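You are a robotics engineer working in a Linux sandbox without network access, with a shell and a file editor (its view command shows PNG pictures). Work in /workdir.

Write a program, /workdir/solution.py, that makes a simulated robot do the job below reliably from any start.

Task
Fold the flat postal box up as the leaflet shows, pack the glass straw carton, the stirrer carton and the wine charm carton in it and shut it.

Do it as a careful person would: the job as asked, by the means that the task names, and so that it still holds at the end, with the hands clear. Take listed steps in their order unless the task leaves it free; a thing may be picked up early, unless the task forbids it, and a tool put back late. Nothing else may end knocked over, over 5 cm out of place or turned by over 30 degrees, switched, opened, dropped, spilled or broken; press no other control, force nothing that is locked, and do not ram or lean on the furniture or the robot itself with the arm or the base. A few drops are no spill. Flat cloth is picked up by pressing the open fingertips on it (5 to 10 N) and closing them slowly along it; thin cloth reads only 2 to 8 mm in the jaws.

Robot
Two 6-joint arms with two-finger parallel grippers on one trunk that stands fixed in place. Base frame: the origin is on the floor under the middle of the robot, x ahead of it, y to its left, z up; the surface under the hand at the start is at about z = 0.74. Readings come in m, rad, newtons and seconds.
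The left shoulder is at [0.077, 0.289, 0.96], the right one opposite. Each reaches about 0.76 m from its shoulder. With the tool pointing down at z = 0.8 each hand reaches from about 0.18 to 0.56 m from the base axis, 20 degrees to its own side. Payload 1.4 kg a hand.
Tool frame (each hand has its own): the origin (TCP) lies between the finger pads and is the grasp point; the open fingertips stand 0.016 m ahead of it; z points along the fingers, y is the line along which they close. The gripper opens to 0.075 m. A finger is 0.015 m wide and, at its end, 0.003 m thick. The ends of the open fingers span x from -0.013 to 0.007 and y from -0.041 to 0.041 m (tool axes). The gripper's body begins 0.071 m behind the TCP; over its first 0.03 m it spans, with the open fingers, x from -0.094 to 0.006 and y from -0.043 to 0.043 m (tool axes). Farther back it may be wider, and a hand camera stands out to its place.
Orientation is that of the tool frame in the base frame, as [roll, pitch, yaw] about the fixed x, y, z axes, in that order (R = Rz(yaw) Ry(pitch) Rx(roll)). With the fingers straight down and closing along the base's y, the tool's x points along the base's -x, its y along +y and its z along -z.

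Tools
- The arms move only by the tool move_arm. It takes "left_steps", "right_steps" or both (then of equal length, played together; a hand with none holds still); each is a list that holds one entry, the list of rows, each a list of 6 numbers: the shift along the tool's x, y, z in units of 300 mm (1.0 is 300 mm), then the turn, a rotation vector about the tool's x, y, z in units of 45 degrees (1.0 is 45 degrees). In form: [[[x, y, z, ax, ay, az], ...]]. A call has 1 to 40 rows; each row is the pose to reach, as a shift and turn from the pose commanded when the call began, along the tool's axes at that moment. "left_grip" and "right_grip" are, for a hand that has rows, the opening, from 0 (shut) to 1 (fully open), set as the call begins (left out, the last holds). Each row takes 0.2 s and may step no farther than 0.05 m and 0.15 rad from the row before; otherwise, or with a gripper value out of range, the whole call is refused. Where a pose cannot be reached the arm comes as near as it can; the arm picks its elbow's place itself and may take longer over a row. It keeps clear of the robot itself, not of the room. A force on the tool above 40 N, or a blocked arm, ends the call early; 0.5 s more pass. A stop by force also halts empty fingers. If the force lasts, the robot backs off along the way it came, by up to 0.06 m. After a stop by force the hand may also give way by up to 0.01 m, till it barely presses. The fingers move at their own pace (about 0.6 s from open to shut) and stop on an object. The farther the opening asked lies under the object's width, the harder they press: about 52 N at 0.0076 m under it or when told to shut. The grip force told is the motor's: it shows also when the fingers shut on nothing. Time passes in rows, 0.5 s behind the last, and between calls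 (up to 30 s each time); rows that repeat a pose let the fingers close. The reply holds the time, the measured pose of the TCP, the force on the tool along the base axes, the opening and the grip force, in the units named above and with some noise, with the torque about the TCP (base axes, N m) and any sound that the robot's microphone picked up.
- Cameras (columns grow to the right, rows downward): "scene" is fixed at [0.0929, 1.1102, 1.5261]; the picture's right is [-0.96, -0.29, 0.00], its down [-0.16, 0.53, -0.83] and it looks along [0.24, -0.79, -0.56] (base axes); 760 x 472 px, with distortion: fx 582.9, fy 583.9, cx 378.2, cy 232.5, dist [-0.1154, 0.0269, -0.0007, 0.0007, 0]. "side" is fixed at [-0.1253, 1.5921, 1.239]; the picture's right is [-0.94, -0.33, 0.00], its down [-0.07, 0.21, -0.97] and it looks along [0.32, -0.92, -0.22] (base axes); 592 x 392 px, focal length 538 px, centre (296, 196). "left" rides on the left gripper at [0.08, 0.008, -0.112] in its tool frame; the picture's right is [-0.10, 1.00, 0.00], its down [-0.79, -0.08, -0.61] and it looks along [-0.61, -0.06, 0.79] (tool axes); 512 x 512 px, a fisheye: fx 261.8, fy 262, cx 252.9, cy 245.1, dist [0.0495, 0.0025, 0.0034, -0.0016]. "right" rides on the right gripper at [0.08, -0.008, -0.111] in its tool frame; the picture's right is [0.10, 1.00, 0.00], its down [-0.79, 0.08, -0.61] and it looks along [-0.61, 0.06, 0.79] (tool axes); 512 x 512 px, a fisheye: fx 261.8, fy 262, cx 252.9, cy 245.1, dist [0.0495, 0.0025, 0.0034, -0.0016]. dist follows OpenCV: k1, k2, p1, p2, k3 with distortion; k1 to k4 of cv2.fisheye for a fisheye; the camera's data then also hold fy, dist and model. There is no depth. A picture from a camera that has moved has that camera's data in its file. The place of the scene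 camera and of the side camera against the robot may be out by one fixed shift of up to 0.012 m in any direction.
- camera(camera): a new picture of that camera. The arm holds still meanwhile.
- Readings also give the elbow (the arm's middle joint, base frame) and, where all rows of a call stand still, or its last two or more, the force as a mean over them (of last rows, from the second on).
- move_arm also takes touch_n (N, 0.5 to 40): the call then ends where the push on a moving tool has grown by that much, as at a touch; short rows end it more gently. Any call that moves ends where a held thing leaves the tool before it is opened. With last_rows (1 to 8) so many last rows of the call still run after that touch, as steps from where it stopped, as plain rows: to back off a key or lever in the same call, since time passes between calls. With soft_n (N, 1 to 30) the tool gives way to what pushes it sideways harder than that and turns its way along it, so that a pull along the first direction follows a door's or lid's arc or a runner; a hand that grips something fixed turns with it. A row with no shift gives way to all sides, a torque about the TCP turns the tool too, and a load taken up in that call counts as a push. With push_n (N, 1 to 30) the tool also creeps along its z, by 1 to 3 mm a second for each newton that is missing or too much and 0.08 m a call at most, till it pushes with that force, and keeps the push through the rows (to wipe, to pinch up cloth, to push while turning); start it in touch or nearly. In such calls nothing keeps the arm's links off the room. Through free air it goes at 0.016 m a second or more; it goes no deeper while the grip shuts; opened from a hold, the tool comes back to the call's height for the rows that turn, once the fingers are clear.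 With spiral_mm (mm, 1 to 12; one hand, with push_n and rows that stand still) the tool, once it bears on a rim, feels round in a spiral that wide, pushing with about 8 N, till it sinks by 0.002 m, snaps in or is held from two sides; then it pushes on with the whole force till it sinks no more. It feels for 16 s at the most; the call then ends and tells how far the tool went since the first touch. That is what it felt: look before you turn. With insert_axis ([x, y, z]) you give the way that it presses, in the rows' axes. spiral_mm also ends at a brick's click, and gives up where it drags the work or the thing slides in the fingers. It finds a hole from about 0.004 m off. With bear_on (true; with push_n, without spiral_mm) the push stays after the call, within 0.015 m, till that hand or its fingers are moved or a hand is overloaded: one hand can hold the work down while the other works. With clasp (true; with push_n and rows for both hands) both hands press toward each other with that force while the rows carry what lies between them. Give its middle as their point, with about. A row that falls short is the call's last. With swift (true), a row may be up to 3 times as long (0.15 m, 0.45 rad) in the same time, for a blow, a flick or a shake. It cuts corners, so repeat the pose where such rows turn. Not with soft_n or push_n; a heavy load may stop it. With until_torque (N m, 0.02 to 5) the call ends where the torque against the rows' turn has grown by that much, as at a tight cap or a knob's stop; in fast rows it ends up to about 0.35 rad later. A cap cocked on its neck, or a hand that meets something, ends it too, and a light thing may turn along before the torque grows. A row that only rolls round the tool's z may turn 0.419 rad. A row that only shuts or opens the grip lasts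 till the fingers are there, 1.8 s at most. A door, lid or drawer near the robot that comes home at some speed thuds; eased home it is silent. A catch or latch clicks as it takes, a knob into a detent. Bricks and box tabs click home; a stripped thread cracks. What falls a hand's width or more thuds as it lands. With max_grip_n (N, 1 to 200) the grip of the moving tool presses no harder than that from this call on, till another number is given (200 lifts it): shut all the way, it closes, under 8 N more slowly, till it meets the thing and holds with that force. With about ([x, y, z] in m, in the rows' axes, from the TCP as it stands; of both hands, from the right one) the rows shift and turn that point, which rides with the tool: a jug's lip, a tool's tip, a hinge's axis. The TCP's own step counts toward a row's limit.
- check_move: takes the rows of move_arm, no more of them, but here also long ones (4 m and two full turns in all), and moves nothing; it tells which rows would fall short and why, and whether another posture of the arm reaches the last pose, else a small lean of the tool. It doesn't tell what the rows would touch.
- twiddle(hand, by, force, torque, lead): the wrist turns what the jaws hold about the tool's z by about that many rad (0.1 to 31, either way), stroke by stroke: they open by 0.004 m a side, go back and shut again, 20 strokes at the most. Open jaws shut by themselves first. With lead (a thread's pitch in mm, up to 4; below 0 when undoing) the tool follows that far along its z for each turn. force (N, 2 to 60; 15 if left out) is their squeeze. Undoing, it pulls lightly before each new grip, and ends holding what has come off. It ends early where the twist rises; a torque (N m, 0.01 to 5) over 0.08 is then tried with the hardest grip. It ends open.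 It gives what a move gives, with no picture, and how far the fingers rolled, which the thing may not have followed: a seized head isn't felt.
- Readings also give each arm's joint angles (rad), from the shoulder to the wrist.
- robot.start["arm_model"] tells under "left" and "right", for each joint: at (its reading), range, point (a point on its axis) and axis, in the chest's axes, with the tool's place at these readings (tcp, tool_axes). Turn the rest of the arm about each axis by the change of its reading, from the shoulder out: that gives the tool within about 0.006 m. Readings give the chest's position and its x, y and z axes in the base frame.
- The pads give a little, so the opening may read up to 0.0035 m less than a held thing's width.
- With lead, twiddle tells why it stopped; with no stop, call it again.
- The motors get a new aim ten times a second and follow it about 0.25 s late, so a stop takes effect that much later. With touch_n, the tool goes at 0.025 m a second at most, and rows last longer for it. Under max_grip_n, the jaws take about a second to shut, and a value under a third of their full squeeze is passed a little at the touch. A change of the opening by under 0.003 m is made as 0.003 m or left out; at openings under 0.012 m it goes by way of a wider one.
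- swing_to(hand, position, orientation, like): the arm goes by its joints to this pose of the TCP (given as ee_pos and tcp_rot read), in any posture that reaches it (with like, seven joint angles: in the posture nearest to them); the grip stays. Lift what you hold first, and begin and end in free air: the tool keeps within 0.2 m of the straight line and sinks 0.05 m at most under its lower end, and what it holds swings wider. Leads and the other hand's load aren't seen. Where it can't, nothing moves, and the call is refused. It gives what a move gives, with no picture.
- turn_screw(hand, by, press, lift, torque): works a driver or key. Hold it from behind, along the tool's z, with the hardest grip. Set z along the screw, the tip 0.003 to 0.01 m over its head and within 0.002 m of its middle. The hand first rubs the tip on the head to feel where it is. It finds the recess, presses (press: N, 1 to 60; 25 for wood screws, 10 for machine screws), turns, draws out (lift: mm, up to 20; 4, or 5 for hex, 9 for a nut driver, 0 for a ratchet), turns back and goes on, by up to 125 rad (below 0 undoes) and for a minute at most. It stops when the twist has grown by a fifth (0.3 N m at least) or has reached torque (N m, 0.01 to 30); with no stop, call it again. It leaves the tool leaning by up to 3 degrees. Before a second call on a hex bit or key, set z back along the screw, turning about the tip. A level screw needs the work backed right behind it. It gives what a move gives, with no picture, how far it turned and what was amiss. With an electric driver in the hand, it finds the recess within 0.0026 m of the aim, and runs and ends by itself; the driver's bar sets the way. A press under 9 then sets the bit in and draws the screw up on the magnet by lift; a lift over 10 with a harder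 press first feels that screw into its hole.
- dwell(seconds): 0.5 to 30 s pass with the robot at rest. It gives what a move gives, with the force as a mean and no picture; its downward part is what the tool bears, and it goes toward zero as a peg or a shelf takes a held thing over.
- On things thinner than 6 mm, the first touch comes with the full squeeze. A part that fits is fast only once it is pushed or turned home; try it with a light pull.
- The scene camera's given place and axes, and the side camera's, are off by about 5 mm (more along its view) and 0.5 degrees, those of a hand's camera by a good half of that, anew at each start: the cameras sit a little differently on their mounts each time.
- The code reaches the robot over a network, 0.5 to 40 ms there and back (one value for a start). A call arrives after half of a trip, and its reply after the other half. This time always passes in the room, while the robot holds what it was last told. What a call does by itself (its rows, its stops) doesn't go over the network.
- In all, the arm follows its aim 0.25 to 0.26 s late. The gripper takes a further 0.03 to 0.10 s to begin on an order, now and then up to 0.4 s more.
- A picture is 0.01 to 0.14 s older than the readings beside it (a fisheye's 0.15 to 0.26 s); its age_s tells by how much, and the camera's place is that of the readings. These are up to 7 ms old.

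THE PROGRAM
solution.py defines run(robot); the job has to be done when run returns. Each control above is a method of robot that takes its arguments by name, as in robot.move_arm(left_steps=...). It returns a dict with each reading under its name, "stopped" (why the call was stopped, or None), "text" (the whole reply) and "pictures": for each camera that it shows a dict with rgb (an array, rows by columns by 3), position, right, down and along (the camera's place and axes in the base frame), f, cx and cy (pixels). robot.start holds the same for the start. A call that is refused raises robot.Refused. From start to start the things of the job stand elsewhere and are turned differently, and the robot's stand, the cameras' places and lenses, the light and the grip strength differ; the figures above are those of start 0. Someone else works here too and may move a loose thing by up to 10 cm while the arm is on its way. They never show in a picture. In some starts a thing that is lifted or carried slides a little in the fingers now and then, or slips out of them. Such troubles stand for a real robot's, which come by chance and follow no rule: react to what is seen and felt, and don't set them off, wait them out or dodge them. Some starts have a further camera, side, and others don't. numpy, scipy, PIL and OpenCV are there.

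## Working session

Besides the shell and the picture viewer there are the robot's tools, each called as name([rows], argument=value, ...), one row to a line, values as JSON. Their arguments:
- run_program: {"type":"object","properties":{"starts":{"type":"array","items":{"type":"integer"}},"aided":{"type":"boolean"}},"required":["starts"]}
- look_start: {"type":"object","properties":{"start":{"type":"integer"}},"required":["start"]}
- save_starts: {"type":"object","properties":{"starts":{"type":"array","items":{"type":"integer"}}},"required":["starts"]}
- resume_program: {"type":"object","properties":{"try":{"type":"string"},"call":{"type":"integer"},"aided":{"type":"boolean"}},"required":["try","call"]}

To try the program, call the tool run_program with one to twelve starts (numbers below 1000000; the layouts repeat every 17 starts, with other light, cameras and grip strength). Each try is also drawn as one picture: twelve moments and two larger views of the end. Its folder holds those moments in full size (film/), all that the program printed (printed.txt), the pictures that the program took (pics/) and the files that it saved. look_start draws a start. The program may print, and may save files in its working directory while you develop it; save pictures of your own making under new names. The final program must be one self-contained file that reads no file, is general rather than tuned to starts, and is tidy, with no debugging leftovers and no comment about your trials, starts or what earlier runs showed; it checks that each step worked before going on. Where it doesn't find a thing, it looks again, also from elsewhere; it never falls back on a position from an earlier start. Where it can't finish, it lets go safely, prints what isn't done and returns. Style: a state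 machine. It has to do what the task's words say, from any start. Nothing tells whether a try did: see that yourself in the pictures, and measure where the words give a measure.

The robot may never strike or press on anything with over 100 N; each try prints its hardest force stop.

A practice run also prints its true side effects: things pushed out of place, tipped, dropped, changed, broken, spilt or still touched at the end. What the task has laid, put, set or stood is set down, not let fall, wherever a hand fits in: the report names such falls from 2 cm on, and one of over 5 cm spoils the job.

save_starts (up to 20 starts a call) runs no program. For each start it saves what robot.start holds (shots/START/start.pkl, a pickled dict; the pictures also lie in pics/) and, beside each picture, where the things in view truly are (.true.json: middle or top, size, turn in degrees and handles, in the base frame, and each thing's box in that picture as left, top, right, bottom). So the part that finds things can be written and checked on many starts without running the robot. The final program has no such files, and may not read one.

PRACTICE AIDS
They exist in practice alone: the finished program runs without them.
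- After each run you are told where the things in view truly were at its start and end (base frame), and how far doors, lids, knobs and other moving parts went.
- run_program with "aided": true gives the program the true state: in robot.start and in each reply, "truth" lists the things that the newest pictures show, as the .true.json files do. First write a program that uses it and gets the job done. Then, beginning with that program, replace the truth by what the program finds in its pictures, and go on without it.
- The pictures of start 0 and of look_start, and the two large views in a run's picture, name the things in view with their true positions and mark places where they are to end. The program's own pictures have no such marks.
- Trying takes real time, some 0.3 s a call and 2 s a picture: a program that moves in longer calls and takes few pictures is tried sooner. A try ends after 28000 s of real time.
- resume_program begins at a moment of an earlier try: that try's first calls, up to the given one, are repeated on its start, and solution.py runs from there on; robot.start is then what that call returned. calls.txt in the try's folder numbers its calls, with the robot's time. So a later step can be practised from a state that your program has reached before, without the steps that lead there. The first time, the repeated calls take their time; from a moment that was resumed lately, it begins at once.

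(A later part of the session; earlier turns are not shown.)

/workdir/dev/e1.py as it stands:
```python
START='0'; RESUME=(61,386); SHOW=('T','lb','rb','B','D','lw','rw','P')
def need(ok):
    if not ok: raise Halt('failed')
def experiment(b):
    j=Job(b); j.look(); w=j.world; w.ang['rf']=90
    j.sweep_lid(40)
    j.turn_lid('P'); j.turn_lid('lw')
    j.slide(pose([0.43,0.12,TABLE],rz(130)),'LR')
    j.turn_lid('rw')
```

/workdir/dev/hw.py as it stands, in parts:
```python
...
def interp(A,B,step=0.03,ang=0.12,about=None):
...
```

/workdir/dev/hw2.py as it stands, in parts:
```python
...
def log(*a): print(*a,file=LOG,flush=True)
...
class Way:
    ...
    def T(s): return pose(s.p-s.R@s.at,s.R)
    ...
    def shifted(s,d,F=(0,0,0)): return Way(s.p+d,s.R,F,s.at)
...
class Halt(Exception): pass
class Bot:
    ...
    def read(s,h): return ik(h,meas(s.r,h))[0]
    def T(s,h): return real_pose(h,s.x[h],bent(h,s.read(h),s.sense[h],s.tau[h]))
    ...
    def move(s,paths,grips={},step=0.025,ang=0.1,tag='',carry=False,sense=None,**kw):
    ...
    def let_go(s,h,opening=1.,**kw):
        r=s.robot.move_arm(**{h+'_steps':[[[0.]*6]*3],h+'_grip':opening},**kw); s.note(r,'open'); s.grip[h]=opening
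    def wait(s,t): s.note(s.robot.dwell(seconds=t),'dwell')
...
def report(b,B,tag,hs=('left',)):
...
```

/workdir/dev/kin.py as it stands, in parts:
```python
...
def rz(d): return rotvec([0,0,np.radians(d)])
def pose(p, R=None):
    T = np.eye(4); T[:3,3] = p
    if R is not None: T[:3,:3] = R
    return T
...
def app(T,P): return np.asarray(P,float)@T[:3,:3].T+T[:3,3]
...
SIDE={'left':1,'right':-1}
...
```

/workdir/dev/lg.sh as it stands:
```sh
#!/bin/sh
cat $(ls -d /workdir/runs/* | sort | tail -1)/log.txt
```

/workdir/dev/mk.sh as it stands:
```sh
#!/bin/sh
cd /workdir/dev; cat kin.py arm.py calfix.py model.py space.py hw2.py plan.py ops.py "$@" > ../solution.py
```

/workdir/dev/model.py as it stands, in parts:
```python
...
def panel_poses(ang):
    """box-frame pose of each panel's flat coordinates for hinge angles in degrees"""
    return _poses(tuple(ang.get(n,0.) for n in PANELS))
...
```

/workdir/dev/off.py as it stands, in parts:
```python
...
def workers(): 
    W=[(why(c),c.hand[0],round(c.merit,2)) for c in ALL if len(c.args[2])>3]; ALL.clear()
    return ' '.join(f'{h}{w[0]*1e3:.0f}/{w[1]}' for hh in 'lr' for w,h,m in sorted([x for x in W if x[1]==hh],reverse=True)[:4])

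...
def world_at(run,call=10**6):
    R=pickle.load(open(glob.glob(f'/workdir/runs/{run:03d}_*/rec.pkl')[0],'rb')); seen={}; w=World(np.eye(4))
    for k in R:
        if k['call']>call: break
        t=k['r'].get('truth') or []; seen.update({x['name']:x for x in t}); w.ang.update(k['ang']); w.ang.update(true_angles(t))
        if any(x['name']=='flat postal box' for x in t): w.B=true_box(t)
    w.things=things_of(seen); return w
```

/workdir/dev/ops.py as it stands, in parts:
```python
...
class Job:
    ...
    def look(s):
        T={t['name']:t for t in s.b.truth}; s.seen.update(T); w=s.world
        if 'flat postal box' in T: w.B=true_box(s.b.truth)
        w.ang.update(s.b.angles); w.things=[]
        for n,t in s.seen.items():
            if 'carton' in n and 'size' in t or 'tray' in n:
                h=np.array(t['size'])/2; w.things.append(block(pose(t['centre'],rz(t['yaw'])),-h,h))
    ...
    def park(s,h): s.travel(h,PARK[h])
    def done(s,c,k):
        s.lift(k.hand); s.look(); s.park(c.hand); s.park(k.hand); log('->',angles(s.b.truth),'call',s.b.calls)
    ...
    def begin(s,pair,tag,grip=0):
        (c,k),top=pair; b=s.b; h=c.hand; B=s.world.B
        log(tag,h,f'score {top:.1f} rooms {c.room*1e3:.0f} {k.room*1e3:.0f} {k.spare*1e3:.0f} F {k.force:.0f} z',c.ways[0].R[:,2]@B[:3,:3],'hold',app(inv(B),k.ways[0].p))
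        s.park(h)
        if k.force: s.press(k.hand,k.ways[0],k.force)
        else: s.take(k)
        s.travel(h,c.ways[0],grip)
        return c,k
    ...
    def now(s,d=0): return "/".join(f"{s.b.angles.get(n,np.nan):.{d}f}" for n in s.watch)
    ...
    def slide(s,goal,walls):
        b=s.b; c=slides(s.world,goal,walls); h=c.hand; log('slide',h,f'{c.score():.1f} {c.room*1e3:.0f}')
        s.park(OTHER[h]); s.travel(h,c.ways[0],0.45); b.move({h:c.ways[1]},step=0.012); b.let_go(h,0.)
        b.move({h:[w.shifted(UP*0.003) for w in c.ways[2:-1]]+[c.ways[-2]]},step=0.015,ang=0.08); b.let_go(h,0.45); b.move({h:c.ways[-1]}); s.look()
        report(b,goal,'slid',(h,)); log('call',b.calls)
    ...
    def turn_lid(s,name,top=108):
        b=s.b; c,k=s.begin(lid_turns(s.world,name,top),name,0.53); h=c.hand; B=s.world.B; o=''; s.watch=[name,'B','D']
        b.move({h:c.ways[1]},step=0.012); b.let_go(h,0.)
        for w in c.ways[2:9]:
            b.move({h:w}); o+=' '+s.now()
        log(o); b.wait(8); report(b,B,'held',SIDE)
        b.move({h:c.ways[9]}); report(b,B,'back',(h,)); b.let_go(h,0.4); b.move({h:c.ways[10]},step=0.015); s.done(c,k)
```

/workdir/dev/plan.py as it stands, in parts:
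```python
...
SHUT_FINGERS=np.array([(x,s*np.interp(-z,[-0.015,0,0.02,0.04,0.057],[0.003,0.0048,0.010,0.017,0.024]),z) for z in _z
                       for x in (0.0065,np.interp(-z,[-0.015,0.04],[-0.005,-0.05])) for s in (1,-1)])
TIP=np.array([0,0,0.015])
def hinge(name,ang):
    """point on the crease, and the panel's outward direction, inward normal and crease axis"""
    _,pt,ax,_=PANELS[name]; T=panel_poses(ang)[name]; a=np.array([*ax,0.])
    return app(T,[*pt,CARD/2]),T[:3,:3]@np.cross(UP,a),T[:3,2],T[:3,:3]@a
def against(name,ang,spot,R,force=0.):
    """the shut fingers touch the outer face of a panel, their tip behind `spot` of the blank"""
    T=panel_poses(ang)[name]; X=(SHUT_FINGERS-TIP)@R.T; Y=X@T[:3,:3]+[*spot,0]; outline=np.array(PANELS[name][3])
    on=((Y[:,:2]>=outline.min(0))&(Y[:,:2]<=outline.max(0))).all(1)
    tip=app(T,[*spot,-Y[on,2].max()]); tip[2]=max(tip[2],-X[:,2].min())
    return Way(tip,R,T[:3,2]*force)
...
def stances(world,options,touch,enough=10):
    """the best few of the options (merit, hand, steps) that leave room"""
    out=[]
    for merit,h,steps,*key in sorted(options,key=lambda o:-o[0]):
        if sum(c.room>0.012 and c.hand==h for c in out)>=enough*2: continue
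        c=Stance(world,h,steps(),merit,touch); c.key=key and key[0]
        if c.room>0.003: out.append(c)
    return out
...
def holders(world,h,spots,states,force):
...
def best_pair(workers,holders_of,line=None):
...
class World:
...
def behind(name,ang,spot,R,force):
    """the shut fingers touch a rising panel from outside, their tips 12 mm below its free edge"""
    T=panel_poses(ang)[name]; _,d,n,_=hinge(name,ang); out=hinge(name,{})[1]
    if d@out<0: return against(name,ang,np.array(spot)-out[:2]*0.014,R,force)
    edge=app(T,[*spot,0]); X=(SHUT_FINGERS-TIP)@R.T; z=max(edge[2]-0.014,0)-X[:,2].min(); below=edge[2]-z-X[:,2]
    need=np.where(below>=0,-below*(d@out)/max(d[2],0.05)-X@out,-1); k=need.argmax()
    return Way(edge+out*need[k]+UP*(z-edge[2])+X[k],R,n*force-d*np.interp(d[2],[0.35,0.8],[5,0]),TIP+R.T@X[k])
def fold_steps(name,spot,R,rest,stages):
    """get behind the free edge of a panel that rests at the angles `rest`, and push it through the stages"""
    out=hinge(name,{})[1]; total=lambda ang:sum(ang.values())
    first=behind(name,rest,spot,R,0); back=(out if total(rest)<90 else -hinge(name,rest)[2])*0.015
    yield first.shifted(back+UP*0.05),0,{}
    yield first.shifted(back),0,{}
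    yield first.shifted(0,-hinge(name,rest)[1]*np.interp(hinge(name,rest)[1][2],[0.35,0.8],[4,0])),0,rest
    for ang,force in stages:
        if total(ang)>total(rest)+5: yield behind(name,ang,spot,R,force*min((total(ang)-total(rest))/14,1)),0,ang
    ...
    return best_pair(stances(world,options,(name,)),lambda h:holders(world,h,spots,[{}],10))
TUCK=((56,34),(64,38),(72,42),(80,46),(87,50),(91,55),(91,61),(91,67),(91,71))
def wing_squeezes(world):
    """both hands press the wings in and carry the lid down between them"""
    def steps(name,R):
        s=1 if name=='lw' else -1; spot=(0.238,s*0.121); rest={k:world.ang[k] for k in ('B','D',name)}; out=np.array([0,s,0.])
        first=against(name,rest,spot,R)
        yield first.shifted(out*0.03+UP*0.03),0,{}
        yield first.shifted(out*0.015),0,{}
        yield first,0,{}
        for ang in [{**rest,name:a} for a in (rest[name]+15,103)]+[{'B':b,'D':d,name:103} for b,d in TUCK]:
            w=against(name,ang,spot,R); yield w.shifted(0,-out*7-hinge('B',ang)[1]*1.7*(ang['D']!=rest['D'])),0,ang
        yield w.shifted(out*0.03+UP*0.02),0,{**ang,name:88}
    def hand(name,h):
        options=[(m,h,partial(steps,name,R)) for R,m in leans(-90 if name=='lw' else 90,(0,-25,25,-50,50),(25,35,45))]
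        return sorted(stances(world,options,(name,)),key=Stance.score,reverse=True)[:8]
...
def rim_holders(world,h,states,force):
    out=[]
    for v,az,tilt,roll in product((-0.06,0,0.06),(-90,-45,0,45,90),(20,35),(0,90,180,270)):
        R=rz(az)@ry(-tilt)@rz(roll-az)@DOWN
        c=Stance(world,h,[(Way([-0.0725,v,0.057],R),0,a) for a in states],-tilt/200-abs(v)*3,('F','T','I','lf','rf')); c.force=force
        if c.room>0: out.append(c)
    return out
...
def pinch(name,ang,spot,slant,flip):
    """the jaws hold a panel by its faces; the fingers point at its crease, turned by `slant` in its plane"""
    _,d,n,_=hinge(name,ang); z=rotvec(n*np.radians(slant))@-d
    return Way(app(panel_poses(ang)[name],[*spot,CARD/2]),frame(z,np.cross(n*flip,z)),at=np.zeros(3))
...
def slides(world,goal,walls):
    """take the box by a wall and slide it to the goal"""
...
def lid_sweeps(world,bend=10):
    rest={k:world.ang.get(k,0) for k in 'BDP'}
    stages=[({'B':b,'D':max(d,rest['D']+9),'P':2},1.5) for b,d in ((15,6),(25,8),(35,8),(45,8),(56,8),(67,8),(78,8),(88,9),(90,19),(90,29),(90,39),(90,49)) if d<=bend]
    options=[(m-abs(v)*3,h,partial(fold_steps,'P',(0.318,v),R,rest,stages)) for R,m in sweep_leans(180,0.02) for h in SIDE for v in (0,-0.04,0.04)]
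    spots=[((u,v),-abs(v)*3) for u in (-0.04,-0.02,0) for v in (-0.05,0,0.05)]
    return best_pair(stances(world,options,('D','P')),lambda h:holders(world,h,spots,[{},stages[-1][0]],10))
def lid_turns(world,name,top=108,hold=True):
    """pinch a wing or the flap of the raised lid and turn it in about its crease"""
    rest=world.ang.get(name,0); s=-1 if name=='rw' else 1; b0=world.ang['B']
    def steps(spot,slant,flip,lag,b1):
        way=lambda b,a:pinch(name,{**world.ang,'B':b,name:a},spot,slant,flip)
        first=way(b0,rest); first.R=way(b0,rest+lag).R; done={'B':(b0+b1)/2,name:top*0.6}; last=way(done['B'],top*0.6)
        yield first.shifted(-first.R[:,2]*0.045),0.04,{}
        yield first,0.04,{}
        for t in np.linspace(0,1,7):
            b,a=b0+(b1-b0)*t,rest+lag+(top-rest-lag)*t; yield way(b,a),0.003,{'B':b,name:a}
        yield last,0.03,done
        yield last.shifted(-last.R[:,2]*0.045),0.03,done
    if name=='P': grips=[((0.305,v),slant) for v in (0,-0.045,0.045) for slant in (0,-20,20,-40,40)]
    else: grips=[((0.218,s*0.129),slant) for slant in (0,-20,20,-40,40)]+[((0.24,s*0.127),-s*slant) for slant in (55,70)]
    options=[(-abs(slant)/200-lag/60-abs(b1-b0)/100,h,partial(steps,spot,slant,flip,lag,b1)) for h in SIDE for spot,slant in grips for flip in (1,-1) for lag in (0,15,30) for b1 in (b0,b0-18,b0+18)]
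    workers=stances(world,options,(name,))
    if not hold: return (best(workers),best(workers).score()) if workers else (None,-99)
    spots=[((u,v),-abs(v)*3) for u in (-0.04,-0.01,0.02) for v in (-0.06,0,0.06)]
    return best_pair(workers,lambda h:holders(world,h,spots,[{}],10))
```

resume_program(try="061_start0", call=386, aided=true)

```text
start 0: the program ran to its end; ended at 741 s after 0 calls; force stops 0; side effects: none; picture: runs/062_start0/film.png
truly, at the start (base frame, m): flat postal box middle [0.393, 0.166, 0.741], turned -92.0 degrees; glass straw carton middle [0.25, -0.158, 0.753], turned 71.0 degrees; flat postal box inside top [0.395, 0.166, 0.743], turned -92.0 degrees; stirrer carton middle [0.319, -0.185, 0.753], turned 68.0 degrees; wine charm carton middle [0.387, -0.213, 0.754], turned 65.0 degrees; white order tray middle [0.319, -0.185, 0.746], turned 68.0 degrees; flat postal box front wall middle [0.29, 0.169, 0.741], turned to -0.0 degrees (shut 90.0, open 0.0); flat postal box wall top middle [0.26, 0.17, 0.741], turned to -0.0 degrees (shut 90.0, open 0.0); flat postal box right front ear middle [0.287, 0.041, 0.741], turned to -0.0 degrees (shut 90.0, open 0.0); flat postal box inner wall middle [0.231, 0.171, 0.741], turned to 0.0 degrees (shut 90.0, open 0.0); flat postal box right side middle [0.39, 0.038, 0.741], turned to 0.0 degrees (shut 90.0, open 0.0); flat postal box left front ear middle [0.295, 0.297, 0.741], turned to -0.0 degrees (shut 90.0, open 0.0); flat postal box back wall middle [0.497, 0.162, 0.741], turned to -0.0 degrees (shut 90.0, open 0.0); flat postal box left side middle [0.397, 0.294, 0.741], turned to 0.0 degrees (shut 90.0, open 0.0); flat postal box right back ear middle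 [0.492, 0.035, 0.741], turned to 0.0 degrees (shut 90.0, open 0.0); flat postal box left back ear middle [0.5, 0.29, 0.741], turned to 0.0 degrees (shut 90.0, open 0.0)
truly, at the end (base frame, m): flat postal box middle [0.407, 0.19, 0.741], turned -5.0 degrees; glass straw carton middle [0.25, -0.158, 0.753], turned 71.0 degrees; flat postal box inside top [0.407, 0.192, 0.743], turned -5.0 degrees; stirrer carton middle [0.319, -0.185, 0.753], turned 68.0 degrees; wine charm carton middle [0.387, -0.213, 0.754], turned 65.0 degrees; flat postal box left lid wing middle [0.309, 0.403, 0.756], turned to 0.0 degrees (shut 90.0, open 0.0); flat postal box left back ear middle [0.342, 0.268, 0.768], turned to 92.8 degrees (shut 90.0, open 0.0); white order tray middle [0.319, -0.185, 0.746], turned 68.0 degrees; flat postal box lid middle [0.425, 0.389, 0.755], turned to 11.0 degrees (shut 90.0, open 0.0); flat postal box lid flap middle [0.434, 0.48, 0.773], turned to 1.1 degrees (shut 90.0, open 0.0); flat postal box back wall middle [0.416, 0.293, 0.741], turned to -0.0 degrees (shut 90.0, open 0.0); flat postal box left side middle [0.306, 0.2, 0.768], turned to 90.1 degrees (shut 90.0, open 0.0); flat postal box right back ear middle [0.486, 0.257, 0.768], turned to 87.7 degrees (shut 90.0, open 0.0); flat postal box right lid wing middle [0.542, 0.381, 0.756], turned to 0.3 degrees (shut 90.0, open 0.0); flat postal box wall top middle [0.4, 0.117, 0.795], turned to 80.4 degrees (shut 90.0, open 0.0); flat postal box inner wall middle [0.4, 0.121, 0.77], turned to 98.7 degrees (shut 90.0, open 0.0)
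truly, parts that move: flat postal box front wall turns from 90 (shut) to 0 (open) degrees: -0 at the start, -0 to 89.5 on the way, 89.5 at the end; flat postal box wall top turns from 90 (shut) to 0 (open) degrees: -0 at the start, -0 to 80.6 on the way, 80.4 at the end; flat postal box right front ear turns from 90 (shut) to 0 (open) degrees: -0 at the start, -0 to -0 on the way, -0 at the end; flat postal box inner wall turns from 90 (shut) to 0 (open) degrees: 0 at the start, 0 to 98.7 on the way, 98.7 at the end; flat postal box right side turns from 90 (shut) to 0 (open) degrees: 0 at the start, 0 to 89.2 on the way, 89.2 at the end; flat postal box left front ear turns from 90 (shut) to 0 (open) degrees: -0 at the start, -0 to -0 on the way, -0 at the end; flat postal box back wall turns from 90 (shut) to 0 (open) degrees: -0 at the start, -0 to 11.4 on the way, -0 at the end; flat postal box left side turns from 90 (shut) to 0 (open) degrees: 0 at the start, 0 to 90.1 on the way, 90.1 at the end
```

```bash
cd /workdir/dev; ./lg.sh | cut -c1-820
```

```text
Traceback (most recent call last):
  File "solution.py", line 274, in run
    try: experiment(b)
         ~~~~~~~~~~^^^
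  File "solution.py", line 833, in experiment
    j.sweep_lid(40)
    ~~~~~~~~~~~^^^^
  File "solution.py", line 817, in sweep_lid
    b=s.b; c,k=s.begin(lid_sweeps(s.world,bend),'lid'); h=c.hand; s.trace=''; s.watch=['B','D','P']
               ~~~~~~~^^^^^^^^^^^^^^^^^^^^^^^^^^^^^^^^
  File "solution.py", line 666, in begin
    (c,k),top=pair; b=s.b; h=c.hand; B=s.world.B
    ^^^^^
TypeError: cannot unpack non-iterable NoneType object

calls 386
```

```bash
cd /workdir/dev; cat > t14.py <<'E'
from off import *
w=world_at(61); w.ang['rf']=90; print(w.ang)
for bend in (10,20,30,40):
    r=lid_sweeps(w,bend); print(bend,r[1],r[0] and (r[0][0].hand,r[0][0].room,r[0][1].room),workers())
E
python3 t14.py
```

```text
{'F': 89.5, 'T': 80.4, 'rf': 90, 'I': 98.7, 'R': 89.2, 'lf': 89.6, 'B': -0.0, 'L': 90.1, 'rb': 87.7, 'lb': 92.8, 'D': 11.0, 'lw': 0.0, 'rw': 0.3, 'P': 1.1}
10 1.5644426946523384 ('left', np.float64(0.02683037960133368), np.float64(0.014102212809568332)) l50/P2:b41 l48/P2:b36 l30/ik7:J4 l30/ik10:J6 r-405/ik0:Jreach r-413/ik0:Jreach r-416/ik0:Jreach r-418/ik0:Jreach
20 1.2625048330129518 ('left', np.float64(0.02683037960133368), np.float64(0.005063455576780602)) l55/P2:b36 l50/P2:b41 l48/P2:b36 l30/ik7:J4 r-405/ik0:Jreach r-413/ik0:Jreach r-416/ik0:Jreach r-418/ik0:Jreach
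30 1.1340636605485572 ('left', np.float64(0.02683037960133368), np.float64(0.003994632127492709)) l55/P2:b36 l50/P2:b41 l48/P2:b36 l30/ik7:J4 r-405/ik0:Jreach r-413/ik0:Jreach r-416/ik0:Jreach r-418/ik0:Jreach
40 -99 None l55/P2:b36 l51/P2:b36 l50/P2:b41 l48/P2:b36 r-405/ik0:Jreach r-413/ik0:Jreach r-416/ik0:Jreach r-418/ik0:Jreach
```

```bash
cd /workdir/dev; sed -i 's/sweep_lid(40)/sweep_lid(20)/' e1.py; ./mk.sh e1.py
```

```text
(no output)
```

resume_program(try="061_start0", call=386, aided=true)

```text
start 0: the program ran to its end; ended at 843 s after 59 calls; force stops 0; side effects: none; picture: runs/063_start0/film.png
truly, at the start (base frame, m): flat postal box middle [0.393, 0.166, 0.741], turned -92.0 degrees; glass straw carton middle [0.25, -0.158, 0.753], turned 71.0 degrees; flat postal box inside top [0.395, 0.166, 0.743], turned -92.0 degrees; stirrer carton middle [0.319, -0.185, 0.753], turned 68.0 degrees; wine charm carton middle [0.387, -0.213, 0.754], turned 65.0 degrees; white order tray middle [0.319, -0.185, 0.746], turned 68.0 degrees; flat postal box front wall middle [0.29, 0.169, 0.741], turned to -0.0 degrees (shut 90.0, open 0.0); flat postal box wall top middle [0.26, 0.17, 0.741], turned to -0.0 degrees (shut 90.0, open 0.0); flat postal box right front ear middle [0.287, 0.041, 0.741], turned to -0.0 degrees (shut 90.0, open 0.0); flat postal box inner wall middle [0.231, 0.171, 0.741], turned to 0.0 degrees (shut 90.0, open 0.0); flat postal box right side middle [0.39, 0.038, 0.741], turned to 0.0 degrees (shut 90.0, open 0.0); flat postal box left front ear middle [0.295, 0.297, 0.741], turned to -0.0 degrees (shut 90.0, open 0.0); flat postal box back wall middle [0.497, 0.162, 0.741], turned to -0.0 degrees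 (shut 90.0, open 0.0); flat postal box left side middle [0.397, 0.294, 0.741], turned to 0.0 degrees (shut 90.0, open 0.0); flat postal box right back ear middle [0.492, 0.035, 0.741], turned to 0.0 degrees (shut 90.0, open 0.0); flat postal box left back ear middle [0.5, 0.29, 0.741], turned to 0.0 degrees (shut 90.0, open 0.0)
truly, at the end (base frame, m): flat postal box middle [0.408, 0.191, 0.741], turned -5.0 degrees; glass straw carton middle [0.25, -0.158, 0.753], turned 71.0 degrees; flat postal box inside top [0.408, 0.193, 0.743], turned -5.0 degrees; stirrer carton middle [0.319, -0.185, 0.753], turned 68.0 degrees; wine charm carton middle [0.387, -0.213, 0.754], turned 65.0 degrees; flat postal box left lid wing middle [0.31, 0.404, 0.758], turned to 0.0 degrees (shut 90.0, open 0.0); flat postal box lid flap middle [0.433, 0.465, 0.795], turned to 62.2 degrees (shut 90.0, open 0.0); flat postal box left back ear middle [0.343, 0.269, 0.768], turned to 92.7 degrees (shut 90.0, open 0.0); white order tray middle [0.319, -0.185, 0.746], turned 68.0 degrees; flat postal box lid middle [0.426, 0.39, 0.758], turned to 12.9 degrees (shut 90.0, open 0.0); flat postal box back wall middle [0.417, 0.294, 0.742], turned to 0.1 degrees (shut 90.0, open 0.0); flat postal box left side middle [0.307, 0.201, 0.768], turned to 90.0 degrees (shut 90.0, open 0.0); flat postal box right back ear middle [0.487, 0.258, 0.768], turned to 87.6 degrees (shut 90.0, open 0.0); flat postal box right lid wing middle [0.543, 0.382, 0.758], turned to 0.3 degrees (shut 90.0, open 0.0); flat postal box wall top middle [0.401, 0.118, 0.795], turned to 80.2 degrees (shut 90.0, open 0.0); flat postal box inner wall middle [0.401, 0.122, 0.77], turned to 98.9 degrees (shut 90.0, open 0.0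)
truly, parts that move: flat postal box front wall turns from 90 (shut) to 0 (open) degrees: -0 at the start, -0 to 89.5 on the way, 89.5 at the end; flat postal box wall top turns from 90 (shut) to 0 (open) degrees: -0 at the start, -0 to 80.4 on the way, 80.2 at the end; flat postal box right front ear turns from 90 (shut) to 0 (open) degrees: -0 at the start, -0 to -0 on the way, -0 at the end; flat postal box inner wall turns from 90 (shut) to 0 (open) degrees: 0 at the start, 0 to 98.9 on the way, 98.9 at the end; flat postal box right side turns from 90 (shut) to 0 (open) degrees: 0 at the start, 0 to 89.2 on the way, 89.2 at the end; flat postal box left front ear turns from 90 (shut) to 0 (open) degrees: -0 at the start, -0 to -0 on the way, -0 at the end; flat postal box back wall turns from 90 (shut) to 0 (open) degrees: -0 at the start, -0 to 17.1 on the way, 0.1 at the end; flat postal box left side turns from 90 (shut) to 0 (open) degrees: 0 at the start, 0 to 90.1 on the way, 90 at the end
```

```bash
cd /workdir/dev; ./lg.sh | cut -c1-820
```

```text
lid left score 1.3 rooms 27 5 8 F 10 z [-0.2962 -0.171  -0.9397] hold [-0.02   0.     0.001]
(sync left 0.7s)
(sync right 0.7s)
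 0/12/0(-2,3;0.0) 0/16/0(-2,3;0.0) 0/21/0(-2,3;0.4) 0/26/0(1,3;0.7) 1/30/1(2,3;0.6) 4/32/1(1,5;0.4) 7/33/1(3,7;0.2) 10/35/2(1,8;-0.2) 13/36/2(2,9;-0.3) 14/39/3(2,7;-0.6) 15/42/3(0,6;-0.9) 17/45/3(0,4;-0.9) 17/49/3(-1,3;-0.9) 0/13/1(2,2;-0.9) 0/13/1(0,2;-1.1) 0/13/1(1,2;-1.2) 0/13/1(1,1;-1.3) 0/13/1(1,1;-1.4) 0/13/1(-0,1;-1.5) 0/13/1(1,1;-1.4) 0/13/1(-0,2;-1.6) 0/13/1(1,1;-1.6) 0/13/1(0,1;-1.7) 0/13/1(-1,2;-1.8) 0/13/1(1,0;-1.5) 0/13/1(1,0;-1.8) True
-> T=80 lb=93 rb=88 D=13 P=1 call 425
P left score 0.6 rooms 17 13 104 F 10 z [-0.552  -0.6428 -0.5312] hold [-0.01   0.     0.001]
 31/0/13 42/0/14 55/0/14 68/0/14 81/0/14 94/0/14 107/0/14
held t=828 | l (253 44 63) e(-0 -1 2) F(1 -1 -1) g2 | r (-8 2 8) e(2 2 7) F(1 -1 -12) g0 | box 1 -1 1 0 0 T=80 lb=93 rb=88 D=14 P=107
back t=830 | l (277 43 65) e(1 -2 1) F(-0 1 1) g2 | box 1 -1 1 0 0 T=80 lb=93 rb=88 D=13 P=65
-> T=80 lb=93 rb=88 D=13 P=62 call 445
Traceback (most recent call last):
  File "solution.py", line 274, in run
    try: experiment(b)
         ~~~~~~~~~~^^^
  File "solution.py", line 834, in experiment
    j.turn_lid('P'); j.turn_lid('lw')
                     ~~~~~~~~~~^^^^^^
  File "solution.py", line 822, in turn_lid
    b=s.b; c,k=s.begin(lid_turns(s.world,name,top),name,0.53); h=c.hand; B=s.world.B; o=''; s.watch=[name,'B','D']
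               ~~~~~~~^^^^^^^^^^^^^^^^^^^^^^^^^^^^^^^^^^^^^^^
  File "solution.py", line 666, in begin
    (c,k),top=pair; b=s.b; h=c.hand; B=s.world.B
    ^^^^^
TypeError: cannot unpack non-iterable NoneType object

calls 445
```

```bash
cd /workdir/dev; python3 - <<'E'
s=open('plan.py').read()
s+='''def flap_raises(world,bend=30):
    """pinch the flap and stand the back wall up"""
    b0,d0,p0=(world.ang.get(k,0) for k in 'BDP')
    def steps(v,slant,flip,lag,p1):
        way=lambda ang:pinch('P',ang,(0.305,v),slant,flip)
        first=way(world.ang); first.R=way({**world.ang,'P':p0+lag}).R; done={'B':44,'D':max(d0,12),'P':max(p0,0.55*max(lag,p1))}; last=way(done)
        yield first.shifted(-first.R[:,2]*0.045),0.04,{}
        yield first,0.04,{}
        for b,d in [(b,d0) for b in np.linspace(b0,88,7)]+[(90,bend)]:
            ang={'B':b,'D':d,'P':np.interp(b,[b0,88],[p0+lag,p1])}; _,out,n,_=hinge('D',ang)
            yield way(ang).shifted(0,(n+out)*min((b-b0)/8,1.5)),0.003,ang
        yield way({**done,'B':66}),0.003,{**done,'B':66}
        yield last,0.03,done
        yield last.shifted(-last.R[:,2]*0.045),0.03,done
    options=[(-abs(slant)/200-lag/100-abs(v)*3,h,partial(steps,v,slant,flip,lag,p1)) for h in SIDE for v in (0,-0.045,0.045) for slant in (0,-20,20,-40,40) for flip in (1,-1) for lag in (15,30,45) for p1 in (0,25)]
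    spots=[((u,v),-abs(v)*3) for u in (-0.04,-0.01) for v in (-0.06,0,0.06)]
    return best_pair(stances(world,options,('P',)),lambda h:holders(world,h,spots,[{},{'B':90,'D':bend}],10))
'''
open('plan.py','w').write(s)
s=open('ops.py').read()
s+='''    def raise_flap(s):
        b=s.b; c,k=s.begin(flap_raises(s.world),'raise',0.53); h=c.hand; B=s.world.B; o=''; s.watch=['B','D','P']
        b.move({h:c.ways[1]},step=0.012); b.let_go(h,0.)
        for w in c.ways[2:10]:
            b.move({h:w}); o+=' '+s.now()
        log(o); b.wait(8); report(b,B,'held',SIDE)
        b.move({h:c.ways[10:12]}); report(b,B,'back',(h,)); b.let_go(h,0.4); b.move({h:c.ways[12]},step=0.015); s.done(c,k)
'''
open('ops.py','w').write(s)
E
cat > t14.py <<'E'
from off import *
w=world_at(61); w.ang['rf']=90; print(w.ang)
r=flap_raises(w); print(r[1],r[0] and (r[0][0].hand,r[0][0].room,r[0][1].room),workers())
w.ang.update(B=44,D=13,P=15)
for n in ('P','lw'):
    r=lid_turns(w,n); print(r[1],r[0] and (r[0][0].hand,r[0][0].room,r[0][1].room),workers())
w.B=pose([0.43,0.12,TABLE],rz(130)); w.ang.update(P=62)
for n in ('rw',):
    r=lid_turns(w,n); print(r[1],r[0] and (r[0][0].hand,r[0][0].room,r[0][1].room),workers())
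E
python3 t14.py
```

```text
{'F': 89.5, 'T': 80.4, 'rf': 90, 'I': 98.7, 'R': 89.2, 'lf': 89.6, 'B': -0.0, 'L': 90.1, 'rb': 87.7, 'lb': 92.8, 'D': 11.0, 'lw': 0.0, 'rw': 0.3, 'P': 1.1}
-99 None l17/D1:b3 l17/D1:b3 l17/D1:b3 l17/D1:b3 r-405/ik0:Jreach r-405/ik0:Jreach r-408/ik0:Jreach r-408/ik0:Jreach
1.038720220627963 ('left', np.float64(0.017099604591174877), np.float64(0.012774799821384384)) l18/D8:b3 l18/D8:b3 l18/D8:b3 l18/D8:b3 r-172/ik1:Jreach r-172/ik1:Jreach r-172/ik1:Jreach r-178/ik1:Jreach
-0.12663085576911176 ('left', np.float64(0.0036925830632333814), np.float64(0.012774799821384384)) l4/P8:b15 l4/P8:b15 l4/P8:b15 l-1/slab1 r-46/ik1:Jreach r-46/ik1:Jreach r-69/slab0 r-69/slab0
-99 None l-1/P8:b27 l-1/P8:b27 l-1/P8:b27 l-1/P8:b27 r-316/ik0:Jreach r-316/ik0:Jreach r-316/ik0:Jreach r-326/ik0:Jreach
```

```bash
cd /workdir/dev; python3 - <<'E'
s=open('plan.py').read()
s=s.replace("""    spots=[((u,v),-abs(v)*3) for u in (-0.04,-0.01) for v in (-0.06,0,0.06)]
    return best_pair(stances(world,options,('P',)),lambda h:holders(world,h,spots,[{},{'B':90,'D':bend}],10))""","""    return best_pair(stances(world,options,('P',)),lambda h:rim_holders(world,h,[{},{'B':90,'D':bend}],10))""")
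s=s.replace("""    spots=[((u,v),-abs(v)*3) for u in (-0.04,-0.01,0.02) for v in (-0.06,0,0.06)]
    return best_pair(workers,lambda h:holders(world,h,spots,[{}],10))""","""    return best_pair(workers,lambda h:rim_holders(world,h,[{}],10))""")
open('plan.py','w').write(s)
E
cat > t14.py <<'E'
from off import *
w=world_at(61); w.ang['rf']=90
def sh(r): return f'{r[1]:.1f} '+(f'{r[0][0].hand[0]} {r[0][0].room*1e3:.0f} {r[0][1].room*1e3:.0f}' if r[0] else '')
print(sh(flap_raises(w)))
w.ang.update(B=44,D=13,P=12)
for p in [(0.41,0.19,85),(0.38,0.17,65),(0.43,0.12,130),(0.45,0.12,110),(0.47,0.12,150),(0.48,0.15,180),(0.36,0.17,0),(0.36,0.15,25)]:
    w.B=pose([*p[:2],TABLE],rz(p[2]))
    print(p,[sh(lid_turns(w,n)) for n in ('lw','rw')],sh(lid_turns(World(w.B,{**w.ang,'lw':62,'rw':62},w.things),'P')),flush=True)
E
python3 t14.py
```

```text
1.2 l 17 57
(0.41, 0.19, 85) ['0.4 l 5 28', '-99.0 '] 1.7 l 17 20
(0.38, 0.17, 65) ['0.9 l 5 45', '-99.0 '] 1.6 l 18 44
(0.43, 0.12, 130) ['-99.0 ', '1.5 l 19 51'] 0.9 l 9 27
(0.45, 0.12, 110) ['0.4 l 8 39', '-99.0 '] 1.5 l 17 41
(0.47, 0.12, 150) ['0.9 l 19 30', '1.4 l 19 30'] -8.0 r 18 0
(0.48, 0.15, 180) ['1.0 r 19 30', '-99.0 '] 1.4 r 18 30
(0.36, 0.17, 0) ['1.2 l 17 31', '1.4 r 16 20'] 0.8 l 11 31
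(0.36, 0.15, 25) ['1.4 l 18 30', '0.7 r 11 27'] 1.3 l 18 40
```

```bash
cd /workdir/dev; python3 - <<'E'
s=open('plan.py').read()
s=s.replace("spot=(0.238,s*0.121)","spot=(0.238,s*0.127)")
s=s.replace("for ang in [{**rest,name:a} for a in (rest[name]+15,103)]+[{'B':b,'D':d,name:103} for b,d in TUCK]:","for ang in [{**rest,name:a} for a in np.linspace(rest[name],102,4)[1:]]+[{'B':b,'D':d,name:102} for b,d in TUCK]:")
s=s.replace("yield w.shifted(0,-out*7-hinge('B',ang)[1]*1.7*(ang['D']!=rest['D'])),0,ang","yield w.shifted(0,hinge(name,ang)[2]*np.interp(ang[name],[rest[name],102],[1,4.5])-hinge('B',ang)[1]*1.7*(ang['D']!=rest['D'])),0,ang")
s=s.replace("TUCK=((56,34),(64,38),(72,42),(80,46),(87,50),(91,55),(91,61),(91,67),(91,71))","TUCK=((50,23),(56,32),(64,37),(72,41),(80,45),(87,50),(90,55),(90,61),(90,66))")
open('plan.py','w').write(s)
E
cat > t14.py <<'E'
from off import *
w=world_at(61); w.ang['rf']=90
def sh(r): return f'{r[1]:.1f} '+(f'{r[0][0].hand[0]} {r[0][0].room*1e3:.0f} {r[0][1].room*1e3:.0f}' if r[0] else '')
w.ang.update(B=44,D=13,P=12)
print(slides(World(w.B,w.ang,w.things),pose([0.36,0.16,TABLE],rz(15)),'LR').room)
w.ang.update(lw=62,rw=62,P=62)
for p in [(0.36,0.16,15),(0.33,0.12,0),(0.33,0.14,-10),(0.45,0.12,160),(0.43,0.12,130)]:
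    w.B=pose([*p[:2],TABLE],rz(p[2]))
    print(p,sh(wing_squeezes(w)),flush=True)
E
python3 t14.py
cat > e1.py <<'E'
START='0'; RESUME=(61,386); SHOW=('T','lb','rb','B','D','lw','rw','P')
def need(ok):
    if not ok: raise Halt('failed')
def experiment(b):
    j=Job(b); j.look(); w=j.world; w.ang['rf']=90
    j.raise_flap(); need(w.ang['B']>30)
    j.slide(pose([0.36,0.16,TABLE],rz(15)),'LR'); j.park('left'); j.park('right')
    j.turn_lid('lw'); j.turn_lid('rw'); j.turn_lid('P')
E
./mk.sh e1.py
```

```text
0.024466802968510223
(0.36, 0.16, 15) 1.5 l 17 17
(0.33, 0.12, 0) 1.7 l 17 17
(0.33, 0.14, -10) 1.7 l 18 17
(0.45, 0.12, 160) 1.7 r 18 17
(0.43, 0.12, 130) 0.8 r 12 8
```

resume_program(try="061_start0", call=386, aided=true)

```text
start 0: the program ran to its end; ended at 787 s after 23 calls; force stops 0; side effects: none; picture: runs/064_start0/film.png
truly, at the start (base frame, m): flat postal box middle [0.393, 0.166, 0.741], turned -92.0 degrees; glass straw carton middle [0.25, -0.158, 0.753], turned 71.0 degrees; flat postal box inside top [0.395, 0.166, 0.743], turned -92.0 degrees; stirrer carton middle [0.319, -0.185, 0.753], turned 68.0 degrees; wine charm carton middle [0.387, -0.213, 0.754], turned 65.0 degrees; white order tray middle [0.319, -0.185, 0.746], turned 68.0 degrees; flat postal box front wall middle [0.29, 0.169, 0.741], turned to -0.0 degrees (shut 90.0, open 0.0); flat postal box wall top middle [0.26, 0.17, 0.741], turned to -0.0 degrees (shut 90.0, open 0.0); flat postal box right front ear middle [0.287, 0.041, 0.741], turned to -0.0 degrees (shut 90.0, open 0.0); flat postal box inner wall middle [0.231, 0.171, 0.741], turned to 0.0 degrees (shut 90.0, open 0.0); flat postal box right side middle [0.39, 0.038, 0.741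], turned to 0.0 degrees (shut 90.0, open 0.0); flat postal box left front ear middle [0.295, 0.297, 0.741], turned to -0.0 degrees (shut 90.0, open 0.0); flat postal box back wall middle [0.497, 0.162, 0.741], turned to -0.0 degrees (shut 90.0, open 0.0); flat postal box left side middle [0.397, 0.294, 0.741], turned to 0.0 degrees (shut 90.0, open 0.0); flat postal box right back ear middle [0.492, 0.035, 0.741], turned to 0.0 degrees (shut 90.0, open 0.0); flat postal box left back ear middle [0.5, 0.29, 0.741], turned to 0.0 degrees (shut 90.0, open 0.0)
truly, at the end (base frame, m): flat postal box middle [0.402, 0.124, 0.742], turned -7.0 degrees; glass straw carton middle [0.25, -0.158, 0.753], turned 71.0 degrees; flat postal box inside top [0.402, 0.125, 0.744], turned -7.0 degrees; stirrer carton middle [0.319, -0.185, 0.753], turned 68.0 degrees; wine charm carton middle [0.387, -0.213, 0.754], turned 65.0 degrees; flat postal box lid flap middle [0.433, 0.385, 0.838], turned to 13.1 degrees (shut 90.0, open 0.0); flat postal box left lid wing middle [0.308, 0.328, 0.783], turned to 0.0 degrees (shut 90.0, open 0.0); flat postal box lid middle [0.424, 0.311, 0.782], turned to 35.2 degrees (shut 90.0, open 0.0); white order tray middle [0.319, -0.185, 0.746], turned 68.0 degrees; flat postal box left back ear middle [0.338, 0.204, 0.769], turned to 92.3 degrees (shut 90.0, open 0.0); flat postal box back wall middle [0.414, 0.226, 0.742], turned to -1.6 degrees (shut 90.0, open 0.0); flat postal box right lid wing middle [0.541, 0.3, 0.784], turned to 0.3 degrees (shut 90.0, open 0.0); flat postal box right back ear middle [0.483, 0.189, 0.769], turned to 87.1 degrees (shut 90.0, open 0.0); flat postal box left side middle [0.301, 0.135, 0.769], turned to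 90.0 degrees (shut 90.0, open 0.0); flat postal box wall top middle [0.393, 0.05, 0.795], turned to 80.4 degrees (shut 90.0, open 0.0); flat postal box front wall middle [0.393, 0.047, 0.768], turned to 89.5 degrees (shut 90.0, open 0.0)
truly, parts that move: flat postal box front wall turns from 90 (shut) to 0 (open) degrees: -0 at the start, -0 to 89.6 on the way, 89.5 at the end; flat postal box wall top turns from 90 (shut) to 0 (open) degrees: -0 at the start, -0 to 80.5 on the way, 80.4 at the end; flat postal box right front ear turns from 90 (shut) to 0 (open) degrees: -0 at the start, -0 to -0 on the way, -0 at the end; flat postal box inner wall turns from 90 (shut) to 0 (open) degrees: 0 at the start, 0 to 98.7 on the way, 98.7 at the end; flat postal box right side turns from 90 (shut) to 0 (open) degrees: 0 at the start, 0 to 89.2 on the way, 89.2 at the end; flat postal box left front ear turns from 90 (shut) to 0 (open) degrees: -0 at the start, -0 to -0 on the way, -0 at the end; flat postal box back wall turns from 90 (shut) to 0 (open) degrees: -0 at the start, -3.3 to 11.5 on the way, -1.6 at the end; flat postal box left side turns from 90 (shut) to 0 (open) degrees: 0 at the start, 0 to 90.1 on the way, 90 at the end
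```

```bash
cd /workdir/dev; ./lg.sh | cut -c1-820
```

```text
raise left score 1.2 rooms 17 57 23 F 10 z [-0.5684 -0.6428 -0.5136] hold [-0.0725  0.      0.057 ]
(sync left 0.7s)
(sync right 0.7s)
 -0/12/30 -0/22/22 -0/28/21 -0/26/25 6/31/24 11/46/18 12/68/8 11/91/8
held t=774 | l (-15 -2 208) e(-4 -2 2) F(-1 -1 -1) g2 | r (-100 12 15) e(-27 12 -42) F(-1 0 -1) g0 | box -70 -1 15 0 10 T=80 lb=92 rb=87 B=11 D=91 P=8
back t=776 | l (189 -1 188) e(-16 -1 0) F(4 2 0) g2 | box -58 1 24 -1 17 T=80 lb=92 rb=87 B=-2 D=26 P=27
-> T=80 lb=92 rb=87 B=-2 D=35 P=13 call 409
HALT failed
calls 409
```

```bash
cd /workdir/dev; python3 - <<'E'
s=open('plan.py').read()
s=s.replace("""    if d@out<0: return against(name,ang,np.array(spot)-out[:2]*0.014,R,force)
    edge=app(T,[*spot,0]); X=(SHUT_FINGERS-TIP)@R.T; z=max(edge[2]-0.014,0)""","""    depth,push=(0.028,-0.5) if name=='P' else (0.014,5)
    if d@out<0: return against(name,ang,np.array(spot)-out[:2]*depth,R,force)
    edge=app(T,[*spot,0]); X=(SHUT_FINGERS-TIP)@R.T; z=max(edge[2]-depth,0)""")
s=s.replace("n*force-d*np.interp(d[2],[0.35,0.8],[5,0]),TIP+R.T@X[k])","n*force-d*np.interp(d[2],[0.35,0.8],[push,0]),TIP+R.T@X[k])")
s=s.replace("yield first.shifted(0,-hinge(name,rest)[1]*np.interp(hinge(name,rest)[1][2],[0.35,0.8],[4,0])),0,rest","yield first.shifted(0,first.F*0.8),0,rest")
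s=s.replace("stages=[({'B':b,'D':max(d,rest['D']+9),'P':2},1.5) for b,d in ((15,6),(25,8),(35,8),(45,8),(56,8),(67,8),(78,8),(88,9),(90,19),(90,29),(90,39),(90,49)) if d<=bend]",
 "stages=[({'B':b,'D':d,'P':2},1.5) for b,d in ((2,20),(8,28),(18,28),(30,28),(42,28),(54,28),(66,28),(78,28),(89,28),(90,36))]")
s=s.replace("""    spots=[((u,v),-abs(v)*3) for u in (-0.04,-0.02,0) for v in (-0.05,0,0.05)]
    return best_pair(stances(world,options,('D','P')),lambda h:holders(world,h,spots,[{},stages[-1][0]],10))""","""    return best_pair(stances(world,options,('D','P')),lambda h:rim_holders(world,h,[{},stages[-1][0]],12))""")
open('plan.py','w').write(s)
E
cat > t14.py <<'E'
from off import *
w=world_at(61); w.ang['rf']=90
def sh(r): return f'{r[1]:.1f} '+(f'{r[0][0].hand[0]} {r[0][0].room*1e3:.0f} {r[0][1].room*1e3:.0f}' if r[0] else '')
print(sh(lid_sweeps(w)))
E
python3 t14.py; sed -i 's/j.raise_flap()/j.sweep_lid(0)/' e1.py; ./mk.sh e1.py
```

```text
2.2 l 24 26
```

resume_program(try="061_start0", call=386, aided=true)

```text
start 0: the program ran to its end; ended at 799 s after 40 calls; force stops 0; side effects: none; picture: runs/065_start0/film.png
truly, at the start (base frame, m): flat postal box middle [0.393, 0.166, 0.741], turned -92.0 degrees; glass straw carton middle [0.25, -0.158, 0.753], turned 71.0 degrees; flat postal box inside top [0.395, 0.166, 0.743], turned -92.0 degrees; stirrer carton middle [0.319, -0.185, 0.753], turned 68.0 degrees; wine charm carton middle [0.387, -0.213, 0.754], turned 65.0 degrees; white order tray middle [0.319, -0.185, 0.746], turned 68.0 degrees; flat postal box front wall middle [0.29, 0.169, 0.741], turned to -0.0 degrees (shut 90.0, open 0.0); flat postal box wall top middle [0.26, 0.17, 0.741], turned to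 -0.0 degrees (shut 90.0, open 0.0); flat postal box right front ear middle [0.287, 0.041, 0.741], turned to -0.0 degrees (shut 90.0, open 0.0); flat postal box inner wall middle [0.231, 0.171, 0.741], turned to 0.0 degrees (shut 90.0, open 0.0); flat postal box right side middle [0.39, 0.038, 0.741], turned to 0.0 degrees (shut 90.0, open 0.0); flat postal box left front ear middle [0.295, 0.297, 0.741], turned to -0.0 degrees (shut 90.0, open 0.0); flat postal box back wall middle [0.497, 0.162, 0.741], turned to -0.0 degrees (shut 90.0, open 0.0); flat postal box left side middle [0.397, 0.294, 0.741], turned to 0.0 degrees (shut 90.0, open 0.0); flat postal box right back ear middle [0.492, 0.035, 0.741], turned to 0.0 degrees (shut 90.0, open 0.0); flat postal box left back ear middle [0.5, 0.29, 0.741], turned to 0.0 degrees (shut 90.0, open 0.0)
truly, at the end (base frame, m): flat postal box middle [0.407, 0.19, 0.742], turned -5.0 degrees; glass straw carton middle [0.25, -0.158, 0.753], turned 71.0 degrees; flat postal box inside top [0.407, 0.192, 0.743], turned -5.0 degrees; stirrer carton middle [0.319, -0.185, 0.753], turned 68.0 degrees; wine charm carton middle [0.387, -0.213, 0.754], turned 65.0 degrees; flat postal box left lid wing middle [0.309, 0.404, 0.751], turned to 0.0 degrees (shut 90.0, open 0.0); white order tray middle [0.319, -0.185, 0.746], turned 68.0 degrees; flat postal box left back ear middle [0.342, 0.268, 0.768], turned to 92.7 degrees (shut 90.0, open 0.0); flat postal box lid middle [0.426, 0.39, 0.75], turned to 7.1 degrees (shut 90.0, open 0.0); flat postal box lid flap middle [0.434, 0.482, 0.762], turned to -0.3 degrees (shut 90.0, open 0.0); flat postal box back wall middle [0.416, 0.293, 0.742], turned to -0.0 degrees (shut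 90.0, open 0.0); flat postal box left side middle [0.306, 0.199, 0.768], turned to 90.0 degrees (shut 90.0, open 0.0); flat postal box right back ear middle [0.486, 0.257, 0.768], turned to 87.6 degrees (shut 90.0, open 0.0); flat postal box right lid wing middle [0.543, 0.382, 0.751], turned to 0.3 degrees (shut 90.0, open 0.0); flat postal box wall top middle [0.4, 0.117, 0.795], turned to 80.3 degrees (shut 90.0, open 0.0); flat postal box right side middle [0.508, 0.18, 0.768], turned to 89.2 degrees (shut 90.0, open 0.0)
truly, parts that move: flat postal box front wall turns from 90 (shut) to 0 (open) degrees: -0 at the start, -0 to 90.3 on the way, 89.6 at the end; flat postal box wall top turns from 90 (shut) to 0 (open) degrees: -0 at the start, -0 to 80.5 on the way, 80.3 at the end; flat postal box right front ear turns from 90 (shut) to 0 (open) degrees: -0 at the start, -0 to -0 on the way, -0 at the end; flat postal box inner wall turns from 90 (shut) to 0 (open) degrees: 0 at the start, 0 to 98.8 on the way, 98.8 at the end; flat postal box right side turns from 90 (shut) to 0 (open) degrees: 0 at the start, 0 to 89.2 on the way, 89.2 at the end; flat postal box left front ear turns from 90 (shut) to 0 (open) degrees: -0 at the start, -0 to -0 on the way, -0 at the end; flat postal box back wall turns from 90 (shut) to 0 (open) degrees: -0 at the start, -0.6 to -0 on the way, -0 at the end; flat postal box left side turns from 90 (shut) to 0 (open) degrees: 0 at the start, 0 to 90.1 on the way, 90 at the end
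```

```bash
cd /workdir/dev; ./lg.sh | cut -c1-820
```

```text
lid left score 2.2 rooms 24 26 20 F 12 z [-0.4589 -0.265  -0.848 ] hold [-0.0725  0.      0.057 ]
(sync left 0.7s)
(sync right 0.8s)
 -0/2/-0(-4,1;0.0) -0/7/-0(-1,3;0.0) -0/7/-0(0,6;0.1) -0/7/-0(5,3;0.1) -0/7/-0(2,4;-0.6) -0/7/-0(1,4;-0.8) -0/7/-0(1,3;-0.9) -0/7/-0(1,3;-1.0) -1/7/-0(2,3;-1.1) -0/7/-0(1,3;-1.3) -0/7/-0(0,2;-1.4) -0/7/-0(0,3;-1.5) -0/7/-0(-0,2;-1.5) -0/7/-0(1,2;-1.4) -0/7/-0(0,3;-1.5) -0/7/-0(-0,3;-1.5) -0/7/-0(-0,2;-1.5) -0/7/-0(1,1;-1.5) -0/7/-0(-0,1;-1.6) -0/7/-0(0,1;-1.6) -0/7/-0(1,1;-1.6) -0/7/-0(1,1;-1.7) -0/7/-0(-1,1;-1.9) -0/7/-0(-1,1;-1.7) -0/7/-0(1,1;-1.6) -0/7/-0(0,1;-1.8) -0/7/-0(-1,1;-1.9) True
-> T=80 lb=93 rb=88 D=7 call 426
HALT failed
calls 426
```

```bash
cd /workdir/dev; python3 - <<'E'
s=open('plan.py').read()
s=s.replace("back=(out if total(rest)<90 else -hinge(name,rest)[2])*0.015","under=(app(panel_poses(rest)[name],[*spot,0])-app(first.T,TIP))@out; back=out*(under+0.014) if total(rest)<90 else -hinge(name,rest)[2]*0.015")
open('plan.py','w').write(s)
E
python3 t14.py; ./mk.sh e1.py
```

```text
2.1 l 19 22
```

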